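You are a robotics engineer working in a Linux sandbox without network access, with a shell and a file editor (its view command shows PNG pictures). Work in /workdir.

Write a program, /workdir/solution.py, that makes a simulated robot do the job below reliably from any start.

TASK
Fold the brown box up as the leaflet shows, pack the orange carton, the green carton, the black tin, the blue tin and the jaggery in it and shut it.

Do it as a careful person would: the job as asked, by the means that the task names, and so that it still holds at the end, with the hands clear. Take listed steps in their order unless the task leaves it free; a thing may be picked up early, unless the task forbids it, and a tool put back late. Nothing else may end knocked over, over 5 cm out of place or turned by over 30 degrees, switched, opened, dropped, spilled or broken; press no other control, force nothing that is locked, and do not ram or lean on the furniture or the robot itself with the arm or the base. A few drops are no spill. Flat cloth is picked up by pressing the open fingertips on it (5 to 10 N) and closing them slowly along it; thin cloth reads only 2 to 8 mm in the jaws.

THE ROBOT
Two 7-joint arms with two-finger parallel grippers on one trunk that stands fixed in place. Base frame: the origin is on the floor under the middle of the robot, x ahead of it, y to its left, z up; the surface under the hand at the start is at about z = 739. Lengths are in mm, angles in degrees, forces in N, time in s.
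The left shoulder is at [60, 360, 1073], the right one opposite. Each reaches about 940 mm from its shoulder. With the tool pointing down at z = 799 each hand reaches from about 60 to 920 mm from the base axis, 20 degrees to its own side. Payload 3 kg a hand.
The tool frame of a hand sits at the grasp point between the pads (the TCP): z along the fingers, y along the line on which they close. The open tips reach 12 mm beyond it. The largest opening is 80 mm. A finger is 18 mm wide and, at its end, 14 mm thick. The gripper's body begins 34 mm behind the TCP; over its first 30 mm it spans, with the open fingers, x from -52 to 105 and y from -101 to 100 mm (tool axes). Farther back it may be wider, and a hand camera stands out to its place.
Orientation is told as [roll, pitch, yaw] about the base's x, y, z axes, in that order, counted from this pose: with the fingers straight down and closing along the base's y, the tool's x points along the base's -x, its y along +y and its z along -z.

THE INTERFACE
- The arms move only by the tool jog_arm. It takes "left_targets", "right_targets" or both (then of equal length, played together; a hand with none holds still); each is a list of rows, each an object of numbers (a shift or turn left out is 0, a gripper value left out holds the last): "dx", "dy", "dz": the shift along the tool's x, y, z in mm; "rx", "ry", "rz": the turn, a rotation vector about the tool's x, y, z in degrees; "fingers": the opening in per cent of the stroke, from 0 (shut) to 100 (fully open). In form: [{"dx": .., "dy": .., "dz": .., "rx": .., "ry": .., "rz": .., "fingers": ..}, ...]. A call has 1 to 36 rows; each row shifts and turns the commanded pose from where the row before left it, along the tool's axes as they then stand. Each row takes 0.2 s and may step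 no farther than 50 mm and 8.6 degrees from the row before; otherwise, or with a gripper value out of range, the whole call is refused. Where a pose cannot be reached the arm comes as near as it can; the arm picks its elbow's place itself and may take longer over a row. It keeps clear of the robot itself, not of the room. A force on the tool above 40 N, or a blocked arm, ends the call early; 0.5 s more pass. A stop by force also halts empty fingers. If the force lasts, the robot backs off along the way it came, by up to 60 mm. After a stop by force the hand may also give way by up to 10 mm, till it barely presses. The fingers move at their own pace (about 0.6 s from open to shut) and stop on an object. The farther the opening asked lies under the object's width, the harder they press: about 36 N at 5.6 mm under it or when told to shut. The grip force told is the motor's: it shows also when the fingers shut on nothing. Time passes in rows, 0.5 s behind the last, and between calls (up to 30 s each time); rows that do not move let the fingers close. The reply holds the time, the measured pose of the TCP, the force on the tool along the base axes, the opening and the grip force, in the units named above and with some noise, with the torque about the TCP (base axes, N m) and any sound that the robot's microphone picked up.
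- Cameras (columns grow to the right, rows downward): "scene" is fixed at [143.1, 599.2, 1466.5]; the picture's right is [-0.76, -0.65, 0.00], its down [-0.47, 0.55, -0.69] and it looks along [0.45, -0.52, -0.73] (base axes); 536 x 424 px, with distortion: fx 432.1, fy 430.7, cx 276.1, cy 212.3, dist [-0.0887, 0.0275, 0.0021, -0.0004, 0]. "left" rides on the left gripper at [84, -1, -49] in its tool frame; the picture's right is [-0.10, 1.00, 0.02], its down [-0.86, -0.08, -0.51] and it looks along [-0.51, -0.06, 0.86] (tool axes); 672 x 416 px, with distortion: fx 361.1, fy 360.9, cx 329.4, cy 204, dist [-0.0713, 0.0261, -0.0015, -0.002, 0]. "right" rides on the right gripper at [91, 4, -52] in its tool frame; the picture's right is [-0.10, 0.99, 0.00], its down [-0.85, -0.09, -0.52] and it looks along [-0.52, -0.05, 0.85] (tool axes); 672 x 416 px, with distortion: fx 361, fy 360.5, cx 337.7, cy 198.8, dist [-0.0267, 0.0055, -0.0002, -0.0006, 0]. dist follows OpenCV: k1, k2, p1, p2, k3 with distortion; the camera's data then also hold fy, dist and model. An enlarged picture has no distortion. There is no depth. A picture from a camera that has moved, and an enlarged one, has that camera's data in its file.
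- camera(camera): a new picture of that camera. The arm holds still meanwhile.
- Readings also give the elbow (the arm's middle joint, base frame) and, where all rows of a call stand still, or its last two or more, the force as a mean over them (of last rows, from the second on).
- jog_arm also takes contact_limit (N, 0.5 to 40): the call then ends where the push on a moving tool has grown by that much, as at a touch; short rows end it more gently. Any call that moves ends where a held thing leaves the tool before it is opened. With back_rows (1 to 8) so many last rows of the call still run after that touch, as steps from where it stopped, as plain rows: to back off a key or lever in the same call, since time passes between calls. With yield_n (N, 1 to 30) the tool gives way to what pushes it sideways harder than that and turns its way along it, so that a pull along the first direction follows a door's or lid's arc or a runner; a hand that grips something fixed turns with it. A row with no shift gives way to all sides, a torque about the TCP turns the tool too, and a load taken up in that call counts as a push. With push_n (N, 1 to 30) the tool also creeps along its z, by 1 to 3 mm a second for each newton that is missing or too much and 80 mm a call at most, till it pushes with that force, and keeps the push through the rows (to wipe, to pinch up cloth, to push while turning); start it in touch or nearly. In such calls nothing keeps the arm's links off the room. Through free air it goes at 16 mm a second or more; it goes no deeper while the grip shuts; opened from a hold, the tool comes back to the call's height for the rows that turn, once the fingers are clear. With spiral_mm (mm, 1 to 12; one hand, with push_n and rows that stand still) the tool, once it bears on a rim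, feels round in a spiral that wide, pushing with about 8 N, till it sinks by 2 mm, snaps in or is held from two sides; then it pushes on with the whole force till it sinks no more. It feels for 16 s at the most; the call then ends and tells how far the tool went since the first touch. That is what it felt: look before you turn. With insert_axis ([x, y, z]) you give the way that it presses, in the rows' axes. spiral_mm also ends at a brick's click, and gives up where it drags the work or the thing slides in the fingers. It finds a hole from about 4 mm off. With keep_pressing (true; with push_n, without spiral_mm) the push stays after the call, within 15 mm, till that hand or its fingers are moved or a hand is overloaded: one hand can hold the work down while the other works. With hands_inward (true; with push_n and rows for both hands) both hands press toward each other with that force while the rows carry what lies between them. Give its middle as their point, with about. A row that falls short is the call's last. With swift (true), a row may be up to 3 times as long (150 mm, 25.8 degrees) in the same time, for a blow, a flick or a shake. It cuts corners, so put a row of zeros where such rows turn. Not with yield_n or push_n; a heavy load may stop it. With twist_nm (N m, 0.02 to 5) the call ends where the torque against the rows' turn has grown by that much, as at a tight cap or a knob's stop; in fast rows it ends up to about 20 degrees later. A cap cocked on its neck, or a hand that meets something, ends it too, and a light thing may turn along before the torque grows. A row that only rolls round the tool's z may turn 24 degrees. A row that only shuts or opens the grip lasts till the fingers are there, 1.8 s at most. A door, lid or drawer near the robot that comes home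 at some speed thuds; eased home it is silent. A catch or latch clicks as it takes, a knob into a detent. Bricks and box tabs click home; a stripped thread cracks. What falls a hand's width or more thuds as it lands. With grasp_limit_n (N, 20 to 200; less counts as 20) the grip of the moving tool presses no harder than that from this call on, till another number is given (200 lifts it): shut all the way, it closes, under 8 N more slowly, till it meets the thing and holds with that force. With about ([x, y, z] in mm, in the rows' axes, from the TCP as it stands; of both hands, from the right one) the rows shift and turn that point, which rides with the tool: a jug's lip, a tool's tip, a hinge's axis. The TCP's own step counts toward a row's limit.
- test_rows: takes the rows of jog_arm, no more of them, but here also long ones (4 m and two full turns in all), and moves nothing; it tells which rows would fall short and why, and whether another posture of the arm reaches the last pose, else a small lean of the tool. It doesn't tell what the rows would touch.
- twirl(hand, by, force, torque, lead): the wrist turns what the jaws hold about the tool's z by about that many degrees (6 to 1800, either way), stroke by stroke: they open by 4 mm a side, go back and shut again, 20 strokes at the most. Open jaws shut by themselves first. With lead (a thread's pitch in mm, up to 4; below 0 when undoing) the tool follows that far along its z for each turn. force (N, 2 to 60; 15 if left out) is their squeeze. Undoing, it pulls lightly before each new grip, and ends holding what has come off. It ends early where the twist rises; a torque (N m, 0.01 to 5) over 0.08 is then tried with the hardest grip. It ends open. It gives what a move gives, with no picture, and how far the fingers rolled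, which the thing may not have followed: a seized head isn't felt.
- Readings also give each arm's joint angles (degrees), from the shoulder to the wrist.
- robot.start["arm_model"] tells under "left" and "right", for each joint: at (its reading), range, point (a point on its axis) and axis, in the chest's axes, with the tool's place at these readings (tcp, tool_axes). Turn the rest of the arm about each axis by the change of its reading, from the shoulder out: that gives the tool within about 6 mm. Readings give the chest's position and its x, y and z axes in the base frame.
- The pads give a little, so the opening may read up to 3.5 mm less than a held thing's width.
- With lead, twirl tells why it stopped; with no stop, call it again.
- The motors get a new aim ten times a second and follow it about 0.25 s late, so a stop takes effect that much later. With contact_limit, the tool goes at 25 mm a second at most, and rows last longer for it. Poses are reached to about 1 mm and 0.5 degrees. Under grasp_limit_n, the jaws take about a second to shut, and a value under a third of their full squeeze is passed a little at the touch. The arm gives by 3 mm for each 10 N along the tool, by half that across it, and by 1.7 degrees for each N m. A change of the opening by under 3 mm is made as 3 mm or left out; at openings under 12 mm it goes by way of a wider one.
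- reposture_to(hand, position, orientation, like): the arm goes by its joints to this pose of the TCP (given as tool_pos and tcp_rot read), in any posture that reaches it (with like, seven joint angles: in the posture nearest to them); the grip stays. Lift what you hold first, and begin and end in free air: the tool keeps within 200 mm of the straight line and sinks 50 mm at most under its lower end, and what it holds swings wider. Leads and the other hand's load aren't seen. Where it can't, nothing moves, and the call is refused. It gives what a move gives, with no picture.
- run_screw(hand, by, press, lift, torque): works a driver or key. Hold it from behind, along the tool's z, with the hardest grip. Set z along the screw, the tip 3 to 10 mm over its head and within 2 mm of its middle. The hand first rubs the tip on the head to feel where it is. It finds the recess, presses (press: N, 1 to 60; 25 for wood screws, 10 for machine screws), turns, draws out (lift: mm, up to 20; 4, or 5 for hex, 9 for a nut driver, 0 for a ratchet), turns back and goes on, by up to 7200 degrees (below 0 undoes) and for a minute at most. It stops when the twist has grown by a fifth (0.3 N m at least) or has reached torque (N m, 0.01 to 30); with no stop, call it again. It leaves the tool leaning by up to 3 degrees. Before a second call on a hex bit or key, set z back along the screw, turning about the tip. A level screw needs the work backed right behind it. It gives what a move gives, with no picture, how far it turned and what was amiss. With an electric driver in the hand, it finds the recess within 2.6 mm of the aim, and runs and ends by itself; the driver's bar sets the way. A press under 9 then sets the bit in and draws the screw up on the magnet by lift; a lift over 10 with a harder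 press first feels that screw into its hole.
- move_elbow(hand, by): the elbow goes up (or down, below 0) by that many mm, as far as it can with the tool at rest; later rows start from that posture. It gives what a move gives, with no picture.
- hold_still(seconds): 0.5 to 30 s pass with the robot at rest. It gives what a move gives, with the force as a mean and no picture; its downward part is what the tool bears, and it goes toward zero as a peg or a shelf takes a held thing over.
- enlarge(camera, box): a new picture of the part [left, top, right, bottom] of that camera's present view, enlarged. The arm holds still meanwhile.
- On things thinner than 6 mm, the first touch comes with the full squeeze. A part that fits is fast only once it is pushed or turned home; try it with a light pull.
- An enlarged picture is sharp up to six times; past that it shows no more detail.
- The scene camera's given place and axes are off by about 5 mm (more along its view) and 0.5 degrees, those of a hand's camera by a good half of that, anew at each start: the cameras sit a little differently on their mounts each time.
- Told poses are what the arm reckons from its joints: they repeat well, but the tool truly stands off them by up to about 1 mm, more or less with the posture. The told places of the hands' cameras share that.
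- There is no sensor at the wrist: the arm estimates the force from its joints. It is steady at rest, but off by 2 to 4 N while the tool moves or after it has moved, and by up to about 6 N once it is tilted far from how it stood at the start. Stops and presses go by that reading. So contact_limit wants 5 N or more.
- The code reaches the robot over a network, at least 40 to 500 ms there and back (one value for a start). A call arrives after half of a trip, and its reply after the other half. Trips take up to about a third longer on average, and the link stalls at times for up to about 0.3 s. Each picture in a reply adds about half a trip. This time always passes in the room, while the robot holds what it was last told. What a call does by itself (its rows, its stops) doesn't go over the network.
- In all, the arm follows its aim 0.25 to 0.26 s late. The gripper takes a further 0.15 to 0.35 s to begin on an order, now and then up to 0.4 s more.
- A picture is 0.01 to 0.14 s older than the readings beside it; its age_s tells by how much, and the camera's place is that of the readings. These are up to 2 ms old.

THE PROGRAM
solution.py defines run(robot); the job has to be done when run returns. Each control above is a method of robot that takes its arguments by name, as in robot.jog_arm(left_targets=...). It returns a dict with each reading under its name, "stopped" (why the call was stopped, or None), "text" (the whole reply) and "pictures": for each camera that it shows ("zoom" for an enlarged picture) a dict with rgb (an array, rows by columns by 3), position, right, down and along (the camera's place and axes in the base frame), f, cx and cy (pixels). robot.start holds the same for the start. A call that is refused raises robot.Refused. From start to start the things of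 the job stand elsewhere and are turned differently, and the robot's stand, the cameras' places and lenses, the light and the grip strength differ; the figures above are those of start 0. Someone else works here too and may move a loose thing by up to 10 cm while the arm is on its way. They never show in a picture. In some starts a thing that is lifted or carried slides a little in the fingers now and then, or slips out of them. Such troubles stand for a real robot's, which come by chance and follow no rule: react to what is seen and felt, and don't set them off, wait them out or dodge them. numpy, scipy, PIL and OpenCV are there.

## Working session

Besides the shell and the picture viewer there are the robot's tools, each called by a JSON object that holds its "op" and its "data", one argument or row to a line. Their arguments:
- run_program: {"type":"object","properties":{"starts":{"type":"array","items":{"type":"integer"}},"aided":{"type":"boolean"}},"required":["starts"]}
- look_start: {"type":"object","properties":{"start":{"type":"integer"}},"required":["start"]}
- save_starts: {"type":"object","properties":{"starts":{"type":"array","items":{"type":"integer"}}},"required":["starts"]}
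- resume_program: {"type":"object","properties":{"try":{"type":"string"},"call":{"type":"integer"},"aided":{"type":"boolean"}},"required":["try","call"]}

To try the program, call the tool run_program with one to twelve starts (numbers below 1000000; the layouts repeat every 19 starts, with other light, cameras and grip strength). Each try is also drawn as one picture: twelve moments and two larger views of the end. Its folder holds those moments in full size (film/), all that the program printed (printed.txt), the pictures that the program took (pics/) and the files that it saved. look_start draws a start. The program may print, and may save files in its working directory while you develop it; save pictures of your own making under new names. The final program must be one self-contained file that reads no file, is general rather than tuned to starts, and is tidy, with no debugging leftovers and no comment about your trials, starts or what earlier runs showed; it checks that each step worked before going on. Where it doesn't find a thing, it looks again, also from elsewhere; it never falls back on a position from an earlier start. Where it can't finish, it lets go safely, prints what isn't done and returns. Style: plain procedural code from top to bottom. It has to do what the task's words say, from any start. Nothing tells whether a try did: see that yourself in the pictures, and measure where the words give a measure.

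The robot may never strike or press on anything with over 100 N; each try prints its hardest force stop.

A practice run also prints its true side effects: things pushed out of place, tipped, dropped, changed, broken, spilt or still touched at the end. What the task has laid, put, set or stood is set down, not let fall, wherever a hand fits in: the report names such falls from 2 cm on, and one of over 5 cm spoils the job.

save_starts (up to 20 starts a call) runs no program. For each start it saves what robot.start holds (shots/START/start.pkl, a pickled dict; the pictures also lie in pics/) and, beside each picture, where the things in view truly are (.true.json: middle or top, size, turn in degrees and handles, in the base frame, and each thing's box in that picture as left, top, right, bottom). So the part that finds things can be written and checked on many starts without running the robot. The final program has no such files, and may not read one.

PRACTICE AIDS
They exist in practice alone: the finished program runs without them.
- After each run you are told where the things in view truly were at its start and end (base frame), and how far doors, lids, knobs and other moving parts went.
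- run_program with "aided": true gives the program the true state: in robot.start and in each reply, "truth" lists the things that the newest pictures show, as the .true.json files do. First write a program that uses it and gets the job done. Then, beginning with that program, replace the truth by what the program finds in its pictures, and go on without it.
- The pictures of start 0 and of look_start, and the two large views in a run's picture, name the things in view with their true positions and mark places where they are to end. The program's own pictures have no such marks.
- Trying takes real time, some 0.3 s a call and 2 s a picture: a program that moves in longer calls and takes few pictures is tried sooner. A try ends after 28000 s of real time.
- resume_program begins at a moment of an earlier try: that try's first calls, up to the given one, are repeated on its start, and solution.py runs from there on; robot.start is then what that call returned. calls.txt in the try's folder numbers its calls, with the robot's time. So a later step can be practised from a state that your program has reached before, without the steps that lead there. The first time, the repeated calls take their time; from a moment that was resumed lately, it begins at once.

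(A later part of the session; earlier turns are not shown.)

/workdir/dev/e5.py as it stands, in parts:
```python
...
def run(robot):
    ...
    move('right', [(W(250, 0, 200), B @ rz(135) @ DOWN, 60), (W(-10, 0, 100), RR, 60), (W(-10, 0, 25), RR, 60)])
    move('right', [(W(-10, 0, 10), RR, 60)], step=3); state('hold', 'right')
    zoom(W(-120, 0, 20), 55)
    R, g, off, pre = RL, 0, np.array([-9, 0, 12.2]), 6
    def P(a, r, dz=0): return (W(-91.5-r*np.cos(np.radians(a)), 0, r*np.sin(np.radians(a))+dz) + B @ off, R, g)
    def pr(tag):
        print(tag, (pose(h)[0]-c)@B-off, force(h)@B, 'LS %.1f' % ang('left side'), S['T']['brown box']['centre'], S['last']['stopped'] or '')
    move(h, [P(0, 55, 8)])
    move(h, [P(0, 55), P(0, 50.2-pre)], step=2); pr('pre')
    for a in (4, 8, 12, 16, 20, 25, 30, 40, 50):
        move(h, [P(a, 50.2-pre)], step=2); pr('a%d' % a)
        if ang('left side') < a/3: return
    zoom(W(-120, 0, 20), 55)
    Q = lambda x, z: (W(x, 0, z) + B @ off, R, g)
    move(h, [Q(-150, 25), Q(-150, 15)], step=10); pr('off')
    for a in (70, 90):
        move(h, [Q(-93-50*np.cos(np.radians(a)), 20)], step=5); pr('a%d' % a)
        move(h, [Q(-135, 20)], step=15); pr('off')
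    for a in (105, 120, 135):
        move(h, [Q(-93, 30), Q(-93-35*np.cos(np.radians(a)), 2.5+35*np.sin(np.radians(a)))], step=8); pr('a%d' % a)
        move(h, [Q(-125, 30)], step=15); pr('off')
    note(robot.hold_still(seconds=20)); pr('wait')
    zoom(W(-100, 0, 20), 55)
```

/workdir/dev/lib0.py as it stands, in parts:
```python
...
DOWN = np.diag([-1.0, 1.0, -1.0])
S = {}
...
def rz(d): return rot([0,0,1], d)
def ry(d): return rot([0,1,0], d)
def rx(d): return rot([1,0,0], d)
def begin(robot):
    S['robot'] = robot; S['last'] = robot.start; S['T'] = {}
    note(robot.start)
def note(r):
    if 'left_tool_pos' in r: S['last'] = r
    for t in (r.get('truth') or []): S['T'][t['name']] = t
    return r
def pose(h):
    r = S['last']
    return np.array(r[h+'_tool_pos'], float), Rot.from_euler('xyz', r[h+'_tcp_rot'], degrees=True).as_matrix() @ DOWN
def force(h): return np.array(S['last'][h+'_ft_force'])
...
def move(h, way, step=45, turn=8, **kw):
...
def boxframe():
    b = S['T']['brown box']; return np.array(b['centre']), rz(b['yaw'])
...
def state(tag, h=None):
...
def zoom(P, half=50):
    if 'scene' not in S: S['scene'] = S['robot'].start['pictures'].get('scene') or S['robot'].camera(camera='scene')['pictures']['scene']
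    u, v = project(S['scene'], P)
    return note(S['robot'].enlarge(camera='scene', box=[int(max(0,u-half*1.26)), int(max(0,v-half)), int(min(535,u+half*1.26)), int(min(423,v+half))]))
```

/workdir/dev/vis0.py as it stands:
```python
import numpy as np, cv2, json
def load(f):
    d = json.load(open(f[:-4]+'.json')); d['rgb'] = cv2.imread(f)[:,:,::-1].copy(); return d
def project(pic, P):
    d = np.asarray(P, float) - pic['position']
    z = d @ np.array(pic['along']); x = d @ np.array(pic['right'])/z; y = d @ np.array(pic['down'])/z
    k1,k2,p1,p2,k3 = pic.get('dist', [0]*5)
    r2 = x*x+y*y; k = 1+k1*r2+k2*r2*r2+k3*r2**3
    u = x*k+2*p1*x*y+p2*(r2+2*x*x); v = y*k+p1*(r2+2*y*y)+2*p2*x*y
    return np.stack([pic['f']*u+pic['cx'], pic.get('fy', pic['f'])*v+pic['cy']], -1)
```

{"op": "run_program", "data": {
  "starts": [16],
  "aided": true
}}

```text
start 16: the program ran to its end; ended at 15 s after 9 calls; force stops 0; side effects: remedy box is still touched; picture: runs/016_start16/film.png
truly, at the start (base frame, mm): brown box middle [518.0, 111.0, 740.0], turned -86.0 degrees; orange carton middle [744.0, -231.0, 756.0], turned 180.0 degrees; brown box inside top [520.0, 111.0, 742.0], turned -86.0 degrees; green carton middle [721.0, -153.0, 756.0], turned 133.0 degrees; black tin middle [598.0, -153.0, 756.0], turned 74.0 degrees; blue tin middle [646.0, -273.0, 756.0], turned 70.0 degrees; jaggery middle [525.0, -240.0, 757.0], turned -138.0 degrees; yellow towel middle [407.0, -579.0, 759.0], its own corners [[430.0, -688.0, 739.0], [479.0, -633.0, 753.0], [352.0, -453.0, 739.0], [437.0, -653.0, 782.0]], 18% lying open; remedy board middle [633.0, -220.0, 742.0], turned -79.0 degrees; brown box front wall middle [414.0, 103.0, 740.0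], turned to -0.0 degrees (shut 90.0, open 0.0); brown box back wall middle [622.0, 118.0, 740.0], turned to -0.0 degrees (shut 90.0, open 0.0); brown box right side middle [527.0, -5.0, 740.0], turned to 0.0 degrees (shut 90.0, open 0.0); brown box left side middle [510.0, 227.0, 740.0], turned to 0.0 degrees (shut 90.0, open 0.0); brown box wall top middle [386.0, 101.0, 740.0], turned to -0.0 degrees (shut 90.0, open 0.0); brown box right front ear middle [422.0, -13.0, 740.0], turned to -0.0 degrees (shut 90.0, open 0.0); brown box left front ear middle [405.0, 220.0, 740.0], turned to -0.0 degrees (shut 90.0, open 0.0)
truly, at the end (base frame, mm): brown box middle [519.0, 110.0, 740.0], turned -86.0 degrees; orange carton middle [744.0, -231.0, 756.0], turned 180.0 degrees; brown box inside top [521.0, 110.0, 742.0], turned -86.0 degrees; green carton middle [721.0, -153.0, 756.0], turned 133.0 degrees; black tin middle [598.0, -153.0, 756.0], turned 74.0 degrees; brown box left side middle [510.0, 226.0, 740.0], turned to 0.9 degrees (shut 90.0, open 0.0); brown box front wall middle [415.0, 102.0, 740.0], turned to 0.0 degrees (shut 90.0, open 0.0); brown box back wall middle [623.0, 117.0, 740.0], turned to 0.0 degrees (shut 90.0, open 0.0); brown box left back ear middle [614.0, 234.0, 740.0], turned to 0.0 degrees (shut 90.0, open 0.0); brown box left front ear middle [406.0, 218.0, 740.0], turned to 0.0 degrees (shut 90.0, open 0.0); brown box right side middle [527.0, -6.0, 740.0], turned to 0.0 degrees (shut 90.0, open 0.0); brown box wall top middle [387.0, 100.0, 740.0], turned to -0.0 degrees (shut 90.0, open 0.0); brown box inner wall middle [359.0, 98.0, 740.0], turned to -0.0 degrees (shut 90.0, open 0.0); brown box right back ear middle [631.0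, 1.0, 740.0], turned to 0.0 degrees (shut 90.0, open 0.0); brown box right front ear middle [423.0, -14.0, 740.0], turned to 0.0 degrees (shut 90.0, open 0.0); brown box lid middle [722.0, 125.0, 740.0], turned to -0.0 degrees (shut 90.0, open 0.0)
truly, parts that move: brown box front wall turns from 90 (shut) to 0 (open) degrees: -0 at the start, -0 to -0 on the way, 0 at the end; brown box back wall turns from 90 (shut) to 0 (open) degrees: -0 at the start, -0 to -0 on the way, 0 at the end; brown box right side turns from 90 (shut) to 0 (open) degrees: 0 at the start, 0 to 0 on the way, 0 at the end; brown box left side turns from 90 (shut) to 0 (open) degrees: 0 at the start, 0 to 4.4 on the way, 0.9 at the end; brown box wall top turns from 90 (shut) to 0 (open) degrees: -0 at the start, -0 to -0 on the way, -0 at the end; brown box right front ear turns from 90 (shut) to 0 (open) degrees: -0 at the start, -0 to -0 on the way, 0 at the end; brown box left front ear turns from 90 (shut) to 0 (open) degrees: -0 at the start, -0 to -0 on the way, 0 at the end; brown box left back ear turns from 90 (shut) to 0 (open) degrees: 0 at the start, 0 to 0 on the way, 0 at the end
hold         t=9 r p=[-10.1  -0.6  18. ] F=[ 2.3 -5.1 19.5] g=59.7/0 box[518, 111, 740] y-86 t0
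pre [-139.9   -0.5    0. ] [-11.3   0.5   2.2] LS -0.0 [519.0, 110.0, 740.0] 
a4 [-139.8   -0.5    2.3] [-11.8   1.4  -1.8] LS 2.4 [519.0, 110.0, 740.0] 
a8 [-139.7   -0.2    4.6] [-11.    2.   -0.1] LS 4.4 [519.0, 110.0, 740.0] 
a12 [-134.4   -0.3    8.9] [-0.1  0.1 -1.5] LS 0.9 [519.0, 110.0, 740.0]
```

```bash
cd /workdir; python3 - <<'EOF'
s=open('dev/e5.py').read()
a=s.index("    RL = B"); b=s.index("    def P(")
s=s[:a]+'''    RP = B @ ry(-3) @ rz(90) @ DOWN      # camera towards -Y
    RR = B @ rx(-25) @ rz(-90) @ DOWN    # camera towards +Y
    h = 'right'
    move('left', [(W(-40, 65, 100), RR, 40), (W(-40, 65, 25), RR, 40)])
    move('left', [(W(-40, 65, 10), RR, 40)], step=3); state('hold', 'left')
    move(h, [(W(-110, -40, 150), RP, 75)])
    zoom(W(-120, 0, 20), 55)
    R, g, off, pre = RP, 75, ry(-3) @ [37.5, 0, 12.2] + [0, 0, 0.7], 6
'''+s[b:].replace("radians(a)), 0, r","radians(a)), -40, r").replace("W(x, 0, z)","W(x, -40, z)")
open('dev/e5.py','w').write(s)
EOF
cat dev/lib0.py dev/e5.py > solution.py
```

```text
(no output)
```

{"op": "run_program", "data": {
  "starts": [2],
  "aided": true
}}

```text
start 2: the program ran to its end; ended at 17 s after 7 calls; force stops 0; side effects: remedy box is still touched; picture: runs/017_start2/film.png
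truly, at the start (base frame, mm): brown box middle [522.0, 116.0, 735.0], turned 7.0 degrees; orange carton middle [603.0, -233.0, 751.0], turned 98.0 degrees; brown box inside top [521.0, 118.0, 737.0], turned 7.0 degrees; green carton middle [572.0, -313.0, 751.0], turned 141.0 degrees; black tin middle [509.0, -203.0, 752.0], turned -42.0 degrees; blue tin middle [471.0, -303.0, 752.0], turned 80.0 degrees; jaggery middle [417.0, -244.0, 752.0], turned 31.0 degrees; remedy board middle [503.0, -267.0, 738.0], turned -96.0 degrees; brown box front wall middle [533.0, 12.0, 735.0], turned to -0.0 degrees (shut 90.0, open 0.0); brown box left side middle [406.0, 103.0, 735.0], turned to 0.0 degrees (shut 90.0, open 0.0); brown box left front ear middle [418.0, -2.0, 735.0], turned to -0.0 degrees (shut 90.0, open 0.0); brown box wall top middle [537.0, -16.0, 735.0], turned to -0.0 degrees (shut 90.0, open 0.0); brown box inner wall middle [540.0, -44.0, 735.0], turned to -0.0 degrees (shut 90.0, open 0.0); brown box back wall middle [510.0, 219.0, 735.0], turned to -0.0 degrees (shut 90.0, open 0.0); brown box left back ear middle [394.0, 206.0, 735.0], turned to 0.0 degrees (shut 90.0, open 0.0); brown box right side middle [638.0, 129.0, 735.0], turned to 0.0 degrees (shut 90.0, open 0.0)
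truly, at the end (base frame, mm): brown box middle [522.0, 116.0, 735.0], turned 6.0 degrees; orange carton middle [603.0, -233.0, 751.0], turned 98.0 degrees; brown box inside top [522.0, 118.0, 737.0], turned 6.0 degrees; black tin middle [509.0, -203.0, 752.0], turned -42.0 degrees; jaggery middle [417.0, -244.0, 752.0], turned 31.0 degrees; brown box back wall middle [511.0, 219.0, 735.0], turned to 0.0 degrees (shut 90.0, open 0.0); brown box left back ear middle [395.0, 206.0, 735.0], turned to 0.0 degrees (shut 90.0, open 0.0); brown box left side middle [406.0, 103.0, 735.0], turned to 0.0 degrees (shut 90.0, open 0.0); brown box lid middle [499.0, 318.0, 735.0], turned to -0.0 degrees (shut 90.0, open 0.0); brown box left lid wing middle [393.0, 309.0, 735.0], turned to 0.0 degrees (shut 90.0, open 0.0); brown box left front ear middle [418.0, -2.0, 735.0], turned to -0.0 degrees (shut 90.0, open 0.0); brown box right back ear middle [626.0, 232.0, 735.0], turned to 0.0 degrees (shut 90.0, open 0.0); brown box right side middle [638.0, 129.0, 735.0], turned to 0.0 degrees (shut 90.0, open 0.0); brown box front wall middle [534.0, 12.0, 735.0], turned to -0.0 degrees (shut 90.0, open 0.0); brown box wall top middle [537.0, -16.0, 735.0], turned to -0.0 degrees (shut 90.0, open 0.0); brown box right lid wing middle [605.0, 333.0, 735.0], turned to -0.0 degrees (shut 90.0, open 0.0)
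truly, parts that move: brown box front wall turns from 90 (shut) to 0 (open) degrees: -0 at the start, -0 to -0 on the way, -0 at the end; brown box left side turns from 90 (shut) to 0 (open) degrees: 0 at the start, 0 to 0 on the way, 0 at the end; brown box left front ear turns from 90 (shut) to 0 (open) degrees: -0 at the start, -0 to -0 on the way, -0 at the end; brown box wall top turns from 90 (shut) to 0 (open) degrees: -0 at the start, -0 to -0 on the way, -0 at the end; brown box inner wall turns from 90 (shut) to 0 (open) degrees: -0 at the start, -0 to -0 on the way, -0 at the end; brown box back wall turns from 90 (shut) to 0 (open) degrees: -0 at the start, -0 to -0 on the way, 0 at the end; brown box left back ear turns from 90 (shut) to 0 (open) degrees: 0 at the start, 0 to 0 on the way, 0 at the end; brown box right side turns from 90 (shut) to 0 (open) degrees: 0 at the start, 0 to 0 on the way, 0 at the end
hold         t=5 l p=[-40.2  65.1  18.2] F=[-4.3  1.1 24.8] g=40.0/0 box[522, 116, 735] y7 t0
pre [-137.5  -43.1  128.2] [-1.4  2.4 -1. ] LS 0.0 [522.0, 116.0, 735.0] 
a4 [-137.6  -42.7  131.3] [-0.7  0.9 -0.3] LS 0.0 [522.0, 116.0, 735.0]
```

```bash
cd /workdir; cat > dev/kin.py <<'EOF'
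import numpy as np
from scipy.spatial.transform import Rotation as Rot
A=[0,0,0,82.5,-82.5,0,88]; D=[0,0,316,0,384,0,0]; AL=np.radians([0,-90,90,90,-90,90,90])
LO=np.radians([-164,-99,-164,-174,-164,1,-164]); HI=np.radians([164,99,164,-6,164,213,164])
BASE={'left':np.array([60,360,1073.]),'right':np.array([60,-360,1073.])}
def to_q(h,j):
    s=-1 if h=='left' else 1
    return np.radians([s*j[0],j[1],s*j[2],-j[3],s*j[4],180-j[5],s*j[6]+45])
def limits(h):
    lo,hi=LO.copy(),HI.copy()
    if h=='left': lo[6],hi[6]=np.radians(-119+45),np.radians(209+45)
    return lo,hi
def frames(h,q):
    T=np.eye(4); T[:3,3]=BASE[h]; out=[]
    for i in range(7):
        ca,sa,c,s=np.cos(AL[i]),np.sin(AL[i]),np.cos(q[i]),np.sin(q[i])
        T=T@np.array([[c,-s,0,A[i]],[s*ca,c*ca,-sa,-sa*D[i]],[s*sa,c*sa,ca,ca*D[i]],[0,0,0,1]]); out.append(T)
    c=np.sqrt(.5)
    out.append(T@np.array([[c,c,0,0],[-c,c,0,0],[0,0,1,207],[0,0,0,1]]))
    return out
def ik(h,q,p,R,it=30):
    lo,hi=limits(h); q=q.copy()
    for k in range(it):
        F=frames(h,q); E=F[7]
        e=np.r_[(p-E[:3,3])/300,Rot.from_matrix(R@E[:3,:3].T).as_rotvec()]
        if np.abs(e).max()<2e-4: break
        J=np.array([np.r_[np.cross(T[:3,2],E[:3,3]-T[:3,3])/300,T[:3,2]] for T in F[:7]]).T
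        dq=J.T@np.linalg.solve(J@J.T+1e-3*np.eye(6),e)
        dq*=min(1,0.2/np.abs(dq).max())
        q=np.clip(q+dq,lo,hi)
    return q,np.linalg.norm(e[:3])*300+np.degrees(np.linalg.norm(e[3:]))
SPH=[(0,[0,-60,0],62),(0,[0,0,-130],58),(1,[0,0,60],62),(1,[0,-130,0],58),(2,[0,0,-70],56),(2,[82,55,0],55),(3,[0,0,55],55),(3,[-82,70,0],56),
(4,[0,0,-230],55),(4,[0,40,-180],45),(4,[0,75,-130],32),(4,[0,88,-80],30),(4,[0,92,-40],32),(4,[0,78,0],50),(4,[0,40,0],50),
(5,[0,0,5],49),(5,[44,0,10],45),(5,[88,38,0],44),(5,[88,10,0],44),(5,[88,-20,0],44),(5,[88,-45,0],44),
(6,[0,0,68],44),(6,[40,40,80],28),(6,[55,55,84],22)]
def spheres(h,q):
    F=frames(h,q)
    return np.array([F[i][:3,:3]@c+F[i][:3,3] for i,c,r in SPH]),np.array([r for i,c,r in SPH])
EOF
python3 - <<'EOF'
import sys; sys.path.insert(0,'dev')
from vis0 import *; from kin import *
import pickle
out=[]
for s in (18,32,5,7):
    st=pickle.load(open(f'shots/{s}/start.pkl','rb'))
    pic=st['pictures']['scene']; im=cv2.resize(pic['rgb'],None,fx=1.5,fy=1.5)
    for h in ('left','right'):
        q=to_q(h,st[h+'_joint angles']); print(frames(h,q)[7][:3,3].round(1),st[h+'_tool_pos'],frames(h,q)[7][:3,0].round(2))
        C,r=spheres(h,q); uv=project(pic,C)*1.5
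        for u,c,rr in zip(uv,C,r):
            d=(c-pic['position'])@pic['along']
            if d>150 and abs(u).max()<2000: cv2.circle(im,tuple(int(x) for x in u),int(1.5*rr*pic['f']/d),(255,0,0),1)
    out.append(im)
cv2.imwrite('/tmp/m.png',np.vstack([np.hstack(out[:2]),np.hstack(out[2:])])[:,:,::-1])
EOF
```

```text
[ 563.  264. 1008.] [562.6, 264.6, 1008.0] [ 1. -0. -0.]
[ 588.  -243.9 1050.4] [588.2, -243.7, 1050.4] [ 1. -0.  0.]
[ 494.8  233.8 1056.5] [495.2, 234.5, 1056.8] [ 1. -0.  0.]
[ 570.6 -252.5  986.7] [570.9, -252.9, 987.1] [ 1.  0. -0.]
[486.5 308.8 986.6] [486.5, 309.3, 986.8] [ 1. -0. -0.]
[ 595.  -163.6 1014.1] [595.0, -163.0, 1014.7] [ 1.  0. -0.]
[ 504.9  190.5 1001.8] [504.5, 190.4, 1001.3] [1. 0. 0.]
[ 577.6 -303.4 1060.4] [577.8, -303.4, 1060.4] [ 1. -0. -0.]
```

View /tmp/m.png

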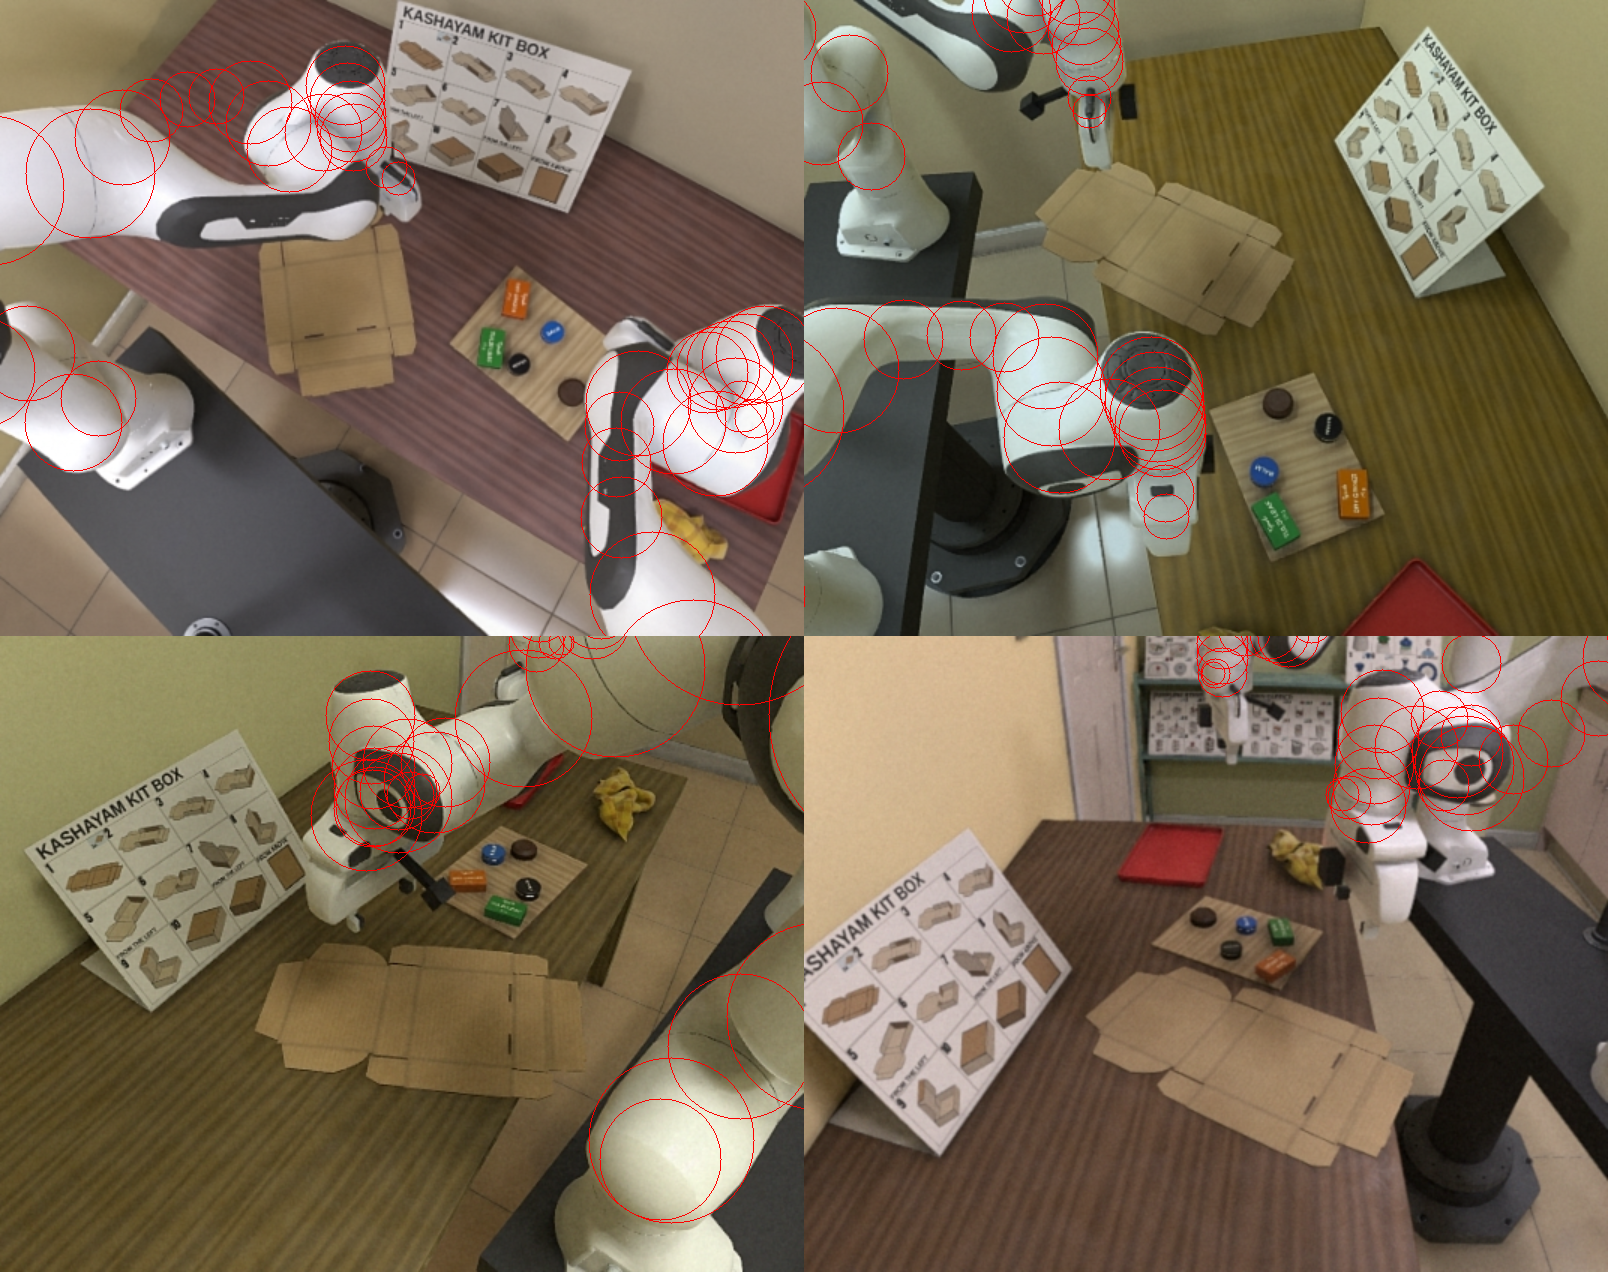

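```bash
cd /workdir; cat > dev/kin.py <<'EOF'
import numpy as np
from scipy.spatial.transform import Rotation as Rot
A=[0,0,0,82.5,-82.5,0,88]; D=[0,0,316,0,384,0,0]; AL=np.radians([0,-90,90,90,-90,90,90])
LO=np.radians([-164,-99,-164,-174,-164,1,-164]); HI=np.radians([164,99,164,-6,164,213,164])
M={'left':np.diag([1,-1,1.]),'right':np.eye(3)}
HOME=np.radians([0,0,0,-130,0,130,45])
def to_q(j): return np.radians([j[0],j[1],j[2],-j[3],j[4],180-j[5],j[6]+45])
def to_j(q):
    q=np.degrees(q); return np.array([q[0],q[1],q[2],-q[3],q[4],180-q[5],q[6]-45])
def frames(q):
    T=np.eye(4); T[:3,3]=[60,-360,1073.]; out=[]
    for i in range(7):
        ca,sa,c,s=np.cos(AL[i]),np.sin(AL[i]),np.cos(q[i]),np.sin(q[i])
        T=T@np.array([[c,-s,0,A[i]],[s*ca,c*ca,-sa,-sa*D[i]],[s*sa,c*sa,ca,ca*D[i]],[0,0,0,1]]); out.append(T)
    c=np.sqrt(.5)
    out.append(T@np.array([[-c,-c,0,0],[c,-c,0,0],[0,0,1,207],[0,0,0,1]]))
    return out
def ik(h,q,p,R,it=40):
    p=M[h]@p; R=M[h]@R@M[h]; q=q.copy()
    for k in range(it):
        F=frames(q); E=F[7]
        e=np.r_[(p-E[:3,3])/300,Rot.from_matrix(R@E[:3,:3].T).as_rotvec()]
        if np.abs(e).max()<2e-4: break
        J=np.array([np.r_[np.cross(T[:3,2],E[:3,3]-T[:3,3])/300,T[:3,2]] for T in F[:7]]).T
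        dq=J.T@np.linalg.solve(J@J.T+1e-3*np.eye(6),e)
        dq*=min(1,0.2/np.abs(dq).max())
        q=np.clip(q+dq,LO,HI)
    return q,np.linalg.norm(e[:3])*300+np.degrees(np.linalg.norm(e[3:]))
SPH=[(0,[0,-60,0],62),(0,[0,0,-130],58),(1,[0,0,60],62),(1,[0,-130,0],58),(2,[0,0,-70],56),(2,[82,55,0],58),(3,[0,0,55],58),(3,[-82,70,0],58),
(4,[0,0,-230],57),(4,[0,40,-180],48),(4,[0,75,-130],36),(4,[0,88,-80],36),(4,[0,92,-40],38),(4,[0,80,0],52),(4,[0,40,0],52),
(5,[0,0,5],50),(5,[44,0,10],48),(5,[88,50,0],46),(5,[88,15,0],45),(5,[88,-20,0],45),(5,[88,-45,0],45),
(6,[0,0,68],45),(6,[0,0,90],45),(6,[40,40,80],30),(6,[52,52,84],24)]
HAND=[([0,y,z],r) for y in (-80,-55,-28,0,28,55,80) for z,r in ((-54,22),(-80,25))]+[([-41,y,z],17) for y in (-12,12) for z in (-48,-64)]+[([90,0,-57],24),([50,0,-72],10),([0,0,0],16),([0,0,-20],18)]
def spheres(h,q):
    F=frames(q); L=SPH+[(7,c,r) for c,r in HAND]
    return np.array([F[i][:3,:3]@c+F[i][:3,3] for i,c,r in L])@M[h],np.array([r for i,c,r in L]),[l[0] for l in L]
def gap(ql,qr):
    a,ra,la=spheres('left',ql); b,rb,lb=spheres('right',qr)
    d=np.linalg.norm(a[:,None]-b,axis=2)-ra[:,None]-rb
    i,j=np.unravel_index(d.argmin(),d.shape)
    return round(d.min()),la[i]+1,lb[j]+1
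def solve(h,p,R):
    q=HOME
    DOWN=np.diag([-1.,1,-1])
    q,e=ik(h,q,p,DOWN)
    v=Rot.from_matrix(R@DOWN.T).as_rotvec()
    for t in np.linspace(0.1,1,10): q,e=ik(h,q,p,Rot.from_rotvec(v*t).as_matrix()@DOWN)
    return q,e
EOF
python3 - <<'EOF'
import sys; sys.path.insert(0,'dev')
from kin import *; from lib0 import *
def chk(n,c,yaw,pl,RL,pr,RR):
    B=rz(yaw); c=np.array(c,float)
    ql,e1=solve('left',c+B@pl,B@RL@DOWN); qr,e2=solve('right',c+B@pr,B@RR@DOWN)
    print(n,gap(ql,qr),round(e1),round(e2),to_j(ql),to_j(qr))
chk('012 blocked',[518,111,739],-86,[-110,65,100],rz(-90),[18,-65,107],rz(90))
chk('015 blocked',[518,111,739],-86,[-110,-50,100],rz(90),[-36,68,88],rx(-25)@rz(90))
chk('017 blocked',[522,116,734],7,[-40,65,18],rx(-25)@rz(-90),[-100,-43,143],rz(90))
chk('a blocked',[550,60,950],0,[0,2,0],rz(-90),[0,-101,0],rz(90))
chk('010 ok',[518,111,739],-86,[-106,0,38],ry(-8)@rz(90),[75,0,15],rz(180))
for t in (30,45): chk('T',[518,111,739],-86,[-90,0,50],ry(-3)@rz(90),[45,0,15],ry(t)@rz(180))
for t in (30,45): chk('T',[518,111,739],-86,[-45,0,50],ry(-3)@rz(90),[75,0,15],ry(t)@rz(180))
for t in (35,45,55): chk('par',[522,116,734],7,[-40,65,18],rx(-t)@rz(-90),[-100,-40,15],rz(90))
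EOF
```

```text
012 blocked (24, 5, 6) 0 0 [ -23.8   25.4   36.5  129.6  -28.2   32.7 -141.7] [ 30.3  28.7  18.5 116.7 -14.7  36.8  54.5]
015 blocked (12, 8, 8) 0 0 [ 10.4   7.6   8.6 151.6  -3.2  20.9  25.9] [34.1 75.3 18.6 32.7 -2.9 93.  38.6]
017 blocked (81, 7, 8) 0 0 [-34.8  43.   37.3 143.3 -51.9  -0.7 -36.8] [ 11.1  23.6  37.6 124.6 -23.   38.6 -32.4]
a blocked (-17, 5, 5) 0 0 [  7.   14.2  25.  120.7  -8.2  46.7 -53. ] [  7.5  16.2  26.5 118.2  -9.7  47.6 -50.3]
010 ok (34, 8, 8) 0 0 [ -1.1  24.2  16.4 142.4   4.7  11.8  13.2] [ 13.6  45.   26.4 109.7 -34.8  33.4 -31. ]
T (18, 8, 8) 0 0 [  9.2  22.    8.8 140.9  -1.8  16.2  23.1] [ -9.6  60.3  44.2 114.1 -43.1  11.4 -37.7]
T (32, 8, 8) 0 0 [  9.2  22.    8.8 140.9  -1.8  16.2  23.1] [-23.3  77.5  53.5 113.6 -56.7   8.6 -40.5]
T (6, 8, 8) 0 0 [ 13.   24.    9.6 137.3  -3.9  17.8  29.4] [-14.   59.3  44.8 117.4 -43.5  11.  -40. ]
T (19, 8, 8) 0 0 [ 13.   24.    9.6 137.3  -3.9  17.8  29.4] [-28.3  77.3  53.9 116.7 -56.8   9.5 -43.1]
par (34, 8, 8) 0 0 [-48.3  55.2  43.2 141.2 -65.9  -0.1 -34.9] [ 17.9  41.3  28.1 119.5 -40.3  28.8 -20.6]
par (44, 8, 8) 0 0 [-63.3  72.4  49.1 139.5 -75.4   7.  -39.6] [ 17.9  41.3  28.1 119.5 -40.3  28.8 -20.6]
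par (54, 8, 8) 0 0 [ -34.1   61.8   25.5  122.8 -108.6  -33.     6.3] [ 17.9  41.3  28.1 119.5 -40.3  28.8 -20.6]
```

```bash
cd /workdir; python3 - <<'EOF'
s=open('dev/lib0.py').read()
s=s.replace("""    if 'left_tool_pos' in r: S['last'] = r
""","""    if 'left_tool_pos' in r: S['last'] = r
    with open('log.pkl', 'ab') as f: pickle.dump({k: v for k, v in r.items() if k != 'pictures'}, f)
    for l in r['text'].split('\\n'):
        if 'out of reach' in l: print('   !!', l[:12], l[l.rfind('row '):][:110])
""")
open('dev/lib0.py','w').write(s)
s=open('dev/e5.py').read()
a=s.index("    RP = B"); b=s.index("    def P(")
s=s[:a]+'''    RP = B @ ry(-3) @ rz(90) @ DOWN      # camera towards -Y
    RR = B @ ry(30) @ rz(180) @ DOWN    # camera towards +X
    h = 'left'
    move(h, [(W(-110, 0, 100), RP, 75)])
    move('right', [(W(250, 0, 200), B @ rz(135) @ DOWN, 60), (W(45, 0, 100), RR, 60), (W(45, 0, 25), RR, 60)])
    move('right', [(W(45, 0, 10), RR, 60)], step=3); state('hold', 'right')
    zoom(W(-120, 0, 20), 55)
    R, g, off, pre = RP, 75, ry(-3) @ [37.5, 0, 12.2] + [0, 0, 0.7], 6
'''+s[b:].replace("radians(a)), -40, r","radians(a)), 0, r").replace("W(x, -40, z)","W(x, 0, z)").replace("    for a in (70, 90):","    move('right', [(W(45, 0, 25), RR), (W(78, 0, 25), RR)]); move('right', [(W(78, 0, 10), RR)], step=3)\n    for a in (70, 90):")
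open('dev/e5.py','w').write(s)
EOF
cat dev/lib0.py dev/e5.py > solution.py
```

```text
(no output)
```

{"op": "run_program", "data": {
  "starts": [16],
  "aided": true
}}

```text
start 16: the program ran to its end; ended at 12 s after 7 calls; force stops 1, the hardest at 40 N; side effects: remedy box is still touched; picture: runs/018_start16/film.png
truly, at the start (base frame, mm): brown box middle [518.0, 111.0, 740.0], turned -86.0 degrees; orange carton middle [744.0, -231.0, 756.0], turned 180.0 degrees; brown box inside top [520.0, 111.0, 742.0], turned -86.0 degrees; green carton middle [721.0, -153.0, 756.0], turned 133.0 degrees; black tin middle [598.0, -153.0, 756.0], turned 74.0 degrees; blue tin middle [646.0, -273.0, 756.0], turned 70.0 degrees; jaggery middle [525.0, -240.0, 757.0], turned -138.0 degrees; yellow towel middle [407.0, -579.0, 759.0], its own corners [[430.0, -688.0, 739.0], [479.0, -633.0, 753.0], [352.0, -453.0, 739.0], [437.0, -653.0, 782.0]], 18% lying open; remedy board middle [633.0, -220.0, 742.0], turned -79.0 degrees; brown box front wall middle [414.0, 103.0, 740.0], turned to -0.0 degrees (shut 90.0, open 0.0); brown box back wall middle [622.0, 118.0, 740.0], turned to -0.0 degrees (shut 90.0, open 0.0); brown box right side middle [527.0, -5.0, 740.0], turned to 0.0 degrees (shut 90.0, open 0.0); brown box left side middle [510.0, 227.0, 740.0], turned to 0.0 degrees (shut 90.0, open 0.0); brown box wall top middle [386.0, 101.0, 740.0], turned to -0.0 degrees (shut 90.0, open 0.0); brown box right front ear middle [422.0, -13.0, 740.0], turned to -0.0 degrees (shut 90.0, open 0.0); brown box left front ear middle [405.0, 220.0, 740.0], turned to -0.0 degrees (shut 90.0, open 0.0)
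truly, at the end (base frame, mm): brown box middle [519.0, 106.0, 740.0], turned -85.0 degrees; orange carton middle [744.0, -231.0, 756.0], turned 180.0 degrees; brown box inside top [521.0, 107.0, 742.0], turned -85.0 degrees; green carton middle [721.0, -153.0, 756.0], turned 133.0 degrees; black tin middle [598.0, -153.0, 756.0], turned 74.0 degrees; brown box left side middle [510.0, 223.0, 740.0], turned to 0.0 degrees (shut 90.0, open 0.0); brown box right side middle [529.0, -10.0, 740.0], turned to 0.0 degrees (shut 90.0, open 0.0); brown box left back ear middle [613.0, 231.0, 740.0], turned to 0.0 degrees (shut 90.0, open 0.0); brown box left front ear middle [405.0, 214.0, 740.0], turned to 0.0 degrees (shut 90.0, open 0.0); brown box front wall middle [415.0, 98.0, 740.0], turned to 0.0 degrees (shut 90.0, open 0.0); brown box back wall middle [623.0, 115.0, 740.0], turned to -0.0 degrees (shut 90.0, open 0.0); brown box right back ear middle [632.0, -1.0, 740.0], turned to 0.0 degrees (shut 90.0, open 0.0); brown box right front ear middle [424.0, -18.0, 740.0], turned to 0.0 degrees (shut 90.0, open 0.0); brown box wall top middle [387.0, 96.0, 740.0], turned to 0.0 degrees (shut 90.0, open 0.0); brown box inner wall middle [359.0, 93.0, 740.0], turned to 0.0 degrees (shut 90.0, open 0.0); brown box left lid wing middle [716.0, 229.0, 740.0], turned to 0.0 degrees (shut 90.0, open 0.0)
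truly, parts that move: brown box front wall turns from 90 (shut) to 0 (open) degrees: -0 at the start, -0 to -0 on the way, 0 at the end; brown box back wall turns from 90 (shut) to 0 (open) degrees: -0 at the start, -0 to -0 on the way, -0 at the end; brown box right side turns from 90 (shut) to 0 (open) degrees: 0 at the start, 0 to 0 on the way, 0 at the end; brown box left side turns from 90 (shut) to 0 (open) degrees: 0 at the start, 0 to 0 on the way, 0 at the end; brown box wall top turns from 90 (shut) to 0 (open) degrees: -0 at the start, -0 to -0 on the way, 0 at the end; brown box right front ear turns from 90 (shut) to 0 (open) degrees: -0 at the start, -0 to -0 on the way, 0 at the end; brown box left front ear turns from 90 (shut) to 0 (open) degrees: -0 at the start, -0 to -0 on the way, 0 at the end; brown box left back ear turns from 90 (shut) to 0 (open) degrees: 0 at the start, 0 to 0 on the way, 0 at the end
hold         t=7 r p=[44.7 -0.1 17.8] F=[ 1.3 -5.5 19.1] g=59.7/0 box[518, 111, 740] y-86 t0
pre [-139.    -0.7   -0.1] [-0.8 -0.2 -1.1] LS 0.0 [519.0, 108.0, 740.0] stopped in row 10 (right hand): the force on the tool passed its limit at 40 N (the readings are from after the stop); the commanded pose is now the measured one
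a4 [-135.3    0.4    2.9] [-0.8  0.6  0.3] LS 0.0 [519.0, 106.0, 740.0]
```

```bash
cd /workdir; sed -i 's/\[0, 0, 0.7\], 6/[0, 0, 1.0], 4.5/; s/move(h, \[P(0, 55), P(0, 50.2-pre)\], step=2)/move(h, [P(0, 53), P(0, 50.2-pre)], step=1)/' dev/e5.py; cat dev/lib0.py dev/e5.py > solution.py
```

```text
(no output)
```

{"op": "run_program", "data": {
  "starts": [16],
  "aided": true
}}

```text
start 16: the program ran to its end; ended at 14 s after 8 calls; force stops 1, the hardest at 40 N; side effects: remedy box is still touched; picture: runs/019_start16/film.png
truly, at the start (base frame, mm): brown box middle [518.0, 111.0, 740.0], turned -86.0 degrees; orange carton middle [744.0, -231.0, 756.0], turned 180.0 degrees; brown box inside top [520.0, 111.0, 742.0], turned -86.0 degrees; green carton middle [721.0, -153.0, 756.0], turned 133.0 degrees; black tin middle [598.0, -153.0, 756.0], turned 74.0 degrees; blue tin middle [646.0, -273.0, 756.0], turned 70.0 degrees; jaggery middle [525.0, -240.0, 757.0], turned -138.0 degrees; yellow towel middle [407.0, -579.0, 759.0], its own corners [[430.0, -688.0, 739.0], [479.0, -633.0, 753.0], [352.0, -453.0, 739.0], [437.0, -653.0, 782.0]], 18% lying open; remedy board middle [633.0, -220.0, 742.0], turned -79.0 degrees; brown box front wall middle [414.0, 103.0, 740.0], turned to -0.0 degrees (shut 90.0, open 0.0); brown box back wall middle [622.0, 118.0, 740.0], turned to -0.0 degrees (shut 90.0, open 0.0); brown box right side middle [527.0, -5.0, 740.0], turned to 0.0 degrees (shut 90.0, open 0.0); brown box left side middle [510.0, 227.0, 740.0], turned to 0.0 degrees (shut 90.0, open 0.0); brown box wall top middle [386.0, 101.0, 740.0], turned to -0.0 degrees (shut 90.0, open 0.0); brown box right front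 ear middle [422.0, -13.0, 740.0], turned to -0.0 degrees (shut 90.0, open 0.0); brown box left front ear middle [405.0, 220.0, 740.0], turned to -0.0 degrees (shut 90.0, open 0.0)
truly, at the end (base frame, mm): brown box middle [519.0, 110.0, 740.0], turned -86.0 degrees; orange carton middle [744.0, -231.0, 756.0], turned 180.0 degrees; brown box inside top [521.0, 111.0, 742.0], turned -86.0 degrees; green carton middle [721.0, -153.0, 756.0], turned 133.0 degrees; black tin middle [598.0, -153.0, 756.0], turned 74.0 degrees; brown box left side middle [510.0, 227.0, 740.0], turned to 0.7 degrees (shut 90.0, open 0.0); brown box right side middle [527.0, -6.0, 740.0], turned to 0.0 degrees (shut 90.0, open 0.0); brown box left back ear middle [614.0, 234.0, 740.0], turned to 0.0 degrees (shut 90.0, open 0.0); brown box left front ear middle [406.0, 219.0, 740.0], turned to 0.0 degrees (shut 90.0, open 0.0); brown box back wall middle [623.0, 118.0, 740.0], turned to -0.0 degrees (shut 90.0, open 0.0); brown box front wall middle [415.0, 103.0, 740.0], turned to 0.0 degrees (shut 90.0, open 0.0); brown box right back ear middle [631.0, 2.0, 740.0], turned to 0.0 degrees (shut 90.0, open 0.0); brown box right front ear middle [423.0, -13.0, 740.0], turned to 0.0 degrees (shut 90.0, open 0.0); brown box wall top middle [387.0, 101.0, 740.0], turned to -0.0 degrees (shut 90.0, open 0.0); brown box inner wall middle [359.0, 99.0, 740.0], turned to -0.0 degrees (shut 90.0, open 0.0); brown box left lid wing middle [717.0, 231.0, 740.0], turned to 0.0 degrees (shut 90.0, open 0.0)
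truly, parts that move: brown box front wall turns from 90 (shut) to 0 (open) degrees: -0 at the start, -0 to -0 on the way, 0 at the end; brown box back wall turns from 90 (shut) to 0 (open) degrees: -0 at the start, -0 to -0 on the way, -0 at the end; brown box right side turns from 90 (shut) to 0 (open) degrees: 0 at the start, 0 to 0 on the way, 0 at the end; brown box left side turns from 90 (shut) to 0 (open) degrees: 0 at the start, 0 to 3.4 on the way, 0.7 at the end; brown box wall top turns from 90 (shut) to 0 (open) degrees: -0 at the start, -0 to -0 on the way, -0 at the end; brown box right front ear turns from 90 (shut) to 0 (open) degrees: -0 at the start, -0 to -0 on the way, 0 at the end; brown box left front ear turns from 90 (shut) to 0 (open) degrees: -0 at the start, -0 to -0 on the way, 0 at the end; brown box left back ear turns from 90 (shut) to 0 (open) degrees: 0 at the start, 0 to 0 on the way, 0 at the end
hold         t=7 r p=[44.7 -0.1 17.8] F=[ 1.3 -5.5 19.1] g=59.7/0 box[518, 111, 740] y-86 t0
pre [-140.3   -0.4    0.3] [-10.5  -0.1  -0.7] LS 0.0 [519.0, 111.0, 740.0] 
a4 [-140.    -0.1    3.3] [-8.8 -0.2 -1.2] LS 3.4 [519.0, 111.0, 740.0] 
a8 [-139.1    0.3    5.2] [-1.2  1.7  0.3] LS 0.7 [519.0, 110.0, 740.0] stopped in row 2 (right hand): the force on the tool passed its limit at 40 N (the readings are from after the stop); the commanded pose is now the measured one
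```

```bash
cd /workdir; cat > dev/e2.py <<'EOF'
def ang(n): return S['T']['brown box '+n]['now']
def run(robot):
    begin(robot)
    h = 'left'
    first = True
    for pitch, press, gs in ((25, -2, 50), (10, -2, 50), (40, -2, 50)):
        c, B = boxframe(); c[2] = 738.5; S['c'], S['B'] = c, B
        W = lambda x, y, z: c + B @ [x, y, z]
        R0 = B @ rx(-pitch) @ rz(90) @ DOWN     # jaws close along box X
        low = 12.3*np.cos(np.radians(pitch)) + 9*np.sin(np.radians(pitch))
        def at(x, z, g, tilt, y=0, gc=None):
            Q = B @ ry(tilt) @ B.T
            z += max(0,12*np.sin(np.radians(tilt)))
            return (W(x, y, z) + Q @ B @ [-g/2, 0, low], Q @ R0, g if gc is None else gc)
        move(h, [at(-84, 40, 62, -2.7), at(-84, 8, 62, -2.7)])
        if first: zoom(W(-120, 0, 20), 35); first = False
        move(h, [at(-84, press, 62, -2.7)], step=2); state('touch', h)
        for x, g, t, gc in ((-88.5, 53, -2.7, gs), (-88.5, 53, 1, gs), (-88.5, 53, 6, gs), (-88.5, 53, 12, gs), (-88.5, 53, 20, gs), (-88.5, 47, 20, 44), (-88.5, 35, 20, 35)):
            move(h, [at(x, press, g, t, gc=gc)], turn=1.5); state('g%d t%d' % (gc, t), h)
            if ang('left side') < t/3: break
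        else: break
        move(h, [at(-84, 20, 62, 0)])
    zoom(W(-120, 0, 20), 35)
EOF
cat dev/lib0.py dev/e2.py > solution.py
```

```text
(no output)
```

{"op": "run_program", "data": {
  "starts": [16],
  "aided": true
}}

```text
start 16: the program ran to its end; ended at 25 s after 20 calls; force stops 0; side effects: the hand isn't clear of remedy box; picture: runs/020_start16/film.png
truly, at the start (base frame, mm): brown box middle [518.0, 111.0, 740.0], turned -86.0 degrees; orange carton middle [744.0, -231.0, 756.0], turned 180.0 degrees; brown box inside top [520.0, 111.0, 742.0], turned -86.0 degrees; green carton middle [721.0, -153.0, 756.0], turned 133.0 degrees; black tin middle [598.0, -153.0, 756.0], turned 74.0 degrees; blue tin middle [646.0, -273.0, 756.0], turned 70.0 degrees; jaggery middle [525.0, -240.0, 757.0], turned -138.0 degrees; yellow towel middle [407.0, -579.0, 759.0], its own corners [[430.0, -688.0, 739.0], [479.0, -633.0, 753.0], [352.0, -453.0, 739.0], [437.0, -653.0, 782.0]], 18% lying open; remedy board middle [633.0, -220.0, 742.0], turned -79.0 degrees; brown box front wall middle [414.0, 103.0, 740.0], turned to -0.0 degrees (shut 90.0, open 0.0); brown box back wall middle [622.0, 118.0, 740.0], turned to -0.0 degrees (shut 90.0, open 0.0); brown box right side middle [527.0, -5.0, 740.0], turned to 0.0 degrees (shut 90.0, open 0.0); brown box left side middle [510.0, 227.0, 740.0], turned to 0.0 degrees (shut 90.0, open 0.0); brown box wall top middle [386.0, 101.0, 740.0], turned to -0.0 degrees (shut 90.0, open 0.0); brown box right front ear middle [422.0, -13.0, 740.0], turned to -0.0 degrees (shut 90.0, open 0.0); brown box left front ear middle [405.0, 220.0, 740.0], turned to -0.0 degrees (shut 90.0,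 open 0.0)
truly, at the end (base frame, mm): brown box middle [519.0, 108.0, 740.0], turned -86.0 degrees; orange carton middle [744.0, -231.0, 756.0], turned 180.0 degrees; brown box inside top [520.0, 108.0, 742.0], turned -86.0 degrees; green carton middle [721.0, -153.0, 756.0], turned 133.0 degrees; black tin middle [598.0, -153.0, 756.0], turned 74.0 degrees; blue tin middle [646.0, -273.0, 756.0], turned 70.0 degrees; jaggery middle [525.0, -240.0, 757.0], turned -138.0 degrees; brown box left side middle [511.0, 225.0, 741.0], turned to 0.9 degrees (shut 90.0, open 0.0); brown box left front ear middle [406.0, 217.0, 741.0], turned to 0.0 degrees (shut 90.0, open 0.0); brown box left back ear middle [615.0, 231.0, 741.0], turned to 0.0 degrees (shut 90.0, open 0.0); brown box front wall middle [415.0, 101.0, 740.0], turned to 0.1 degrees (shut 90.0, open 0.0); brown box back wall middle [623.0, 115.0, 740.0], turned to -0.0 degrees (shut 90.0, open 0.0); brown box wall top middle [386.0, 99.0, 740.0], turned to -0.0 degrees (shut 90.0, open 0.0); brown box inner wall middle [358.0, 98.0, 740.0], turned to -0.0 degrees (shut 90.0, open 0.0); brown box left lid wing middle [718.0, 228.0, 740.0], turned to 0.0 degrees (shut 90.0, open 0.0); brown box right side middle [526.0, -8.0, 740.0], turned to 0.0 degrees (shut 90.0, open 0.0)
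truly, parts that move: brown box front wall turns from 90 (shut) to 0 (open) degrees: -0 at the start, -0 to 0.1 on the way, 0.1 at the end; brown box back wall turns from 90 (shut) to 0 (open) degrees: -0 at the start, -0 to -0 on the way, -0 at the end; brown box right side turns from 90 (shut) to 0 (open) degrees: 0 at the start, 0 to 0 on the way, 0 at the end; brown box left side turns from 90 (shut) to 0 (open) degrees: 0 at the start, 0 to 3.3 on the way, 0.9 at the end; brown box wall top turns from 90 (shut) to 0 (open) degrees: -0 at the start, -0 to -0 on the way, -0 at the end; brown box right front ear turns from 90 (shut) to 0 (open) degrees: -0 at the start, -0 to -0 on the way, -0 at the end; brown box left front ear turns from 90 (shut) to 0 (open) degrees: -0 at the start, -0 to 0.1 on the way, 0 at the end; brown box left back ear turns from 90 (shut) to 0 (open) degrees: 0 at the start, 0 to 0 on the way, 0 at the end
touch        t=4 l p=[-115.7   -0.7   16.3] F=[-0.8 -4.7 14.4] g=61.9/0 box[518, 111, 740] y-86 t0
g50 t-2      t=5 l p=[-115.7    0.4   16.5] F=[-1.5 -1.7 14.7] g=50.9/3 box[519, 110, 740] y-86 t0
g50 t1       t=6 l p=[-114.9    0.8   17.5] F=[-0.5 -0.9  8.7] g=50.9/3 box[519, 110, 740] y-86 t0 LS=3
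g50 t6       t=7 l p=[-112.7    0.5   20.1] F=[-3.6 -0.2  7.2] g=49.8/0 box[519, 110, 740] y-86 t0 LS=1
touch        t=12 l p=[-115.3    0.    15.3] F=[-2.8 -4.9 15.1] g=61.9/0 box[519, 110, 740] y-86 t0 LS=1
g50 t-2      t=13 l p=[-116.6    0.6   15.1] F=[-2.9 -1.  11.1] g=50.5/3 box[519, 110, 740] y-86 t0 LS=1
g50 t1       t=14 l p=[-115.5    0.4   16.5] F=[-3.3 -2.4  9.6] g=50.5/2 box[519, 110, 740] y-86 t0 LS=3
g50 t6       t=15 l p=[-113.6    0.7   18.5] F=[-0.5  0.8  6.4] g=49.8/0 box[520, 109, 740] y-86 t0 LS=1
touch        t=20 l p=[-115.9   -0.6   16.7] F=[-1.7 -4.7 15.2] g=61.6/0 box[519, 109, 740] y-86 t0 LS=1
g50 t-2      t=21 l p=[-115.5    0.9   16.5] F=[-1.6 -2.9 13. ] g=50.5/2 box[519, 108, 740] y-86 t0
g50 t1       t=22 l p=[-114.8    0.9   17.8] F=[-2.8 -0.1 11. ] g=50.5/2 box[519, 108, 740] y-86 t0 LS=3
g50 t6       t=23 l p=[-112.9    1.3   20.3] F=[-1.2  0.1  8.4] g=49.4/0 box[519, 108, 740] y-86 t0 LS=1
```

```bash
cd /workdir; sed -i 's/W(45, 0, 10)/W(45, 0, 12.5)/; s/W(78, 0, 10)/W(78, 0, 12.5)/; s/\[P(a, 50.2-pre)\]/[P(a, 50.2-pre-a*0.06)]/' dev/e5.py; cat dev/lib0.py dev/e5.py > solution.py
```

```text
(no output)
```

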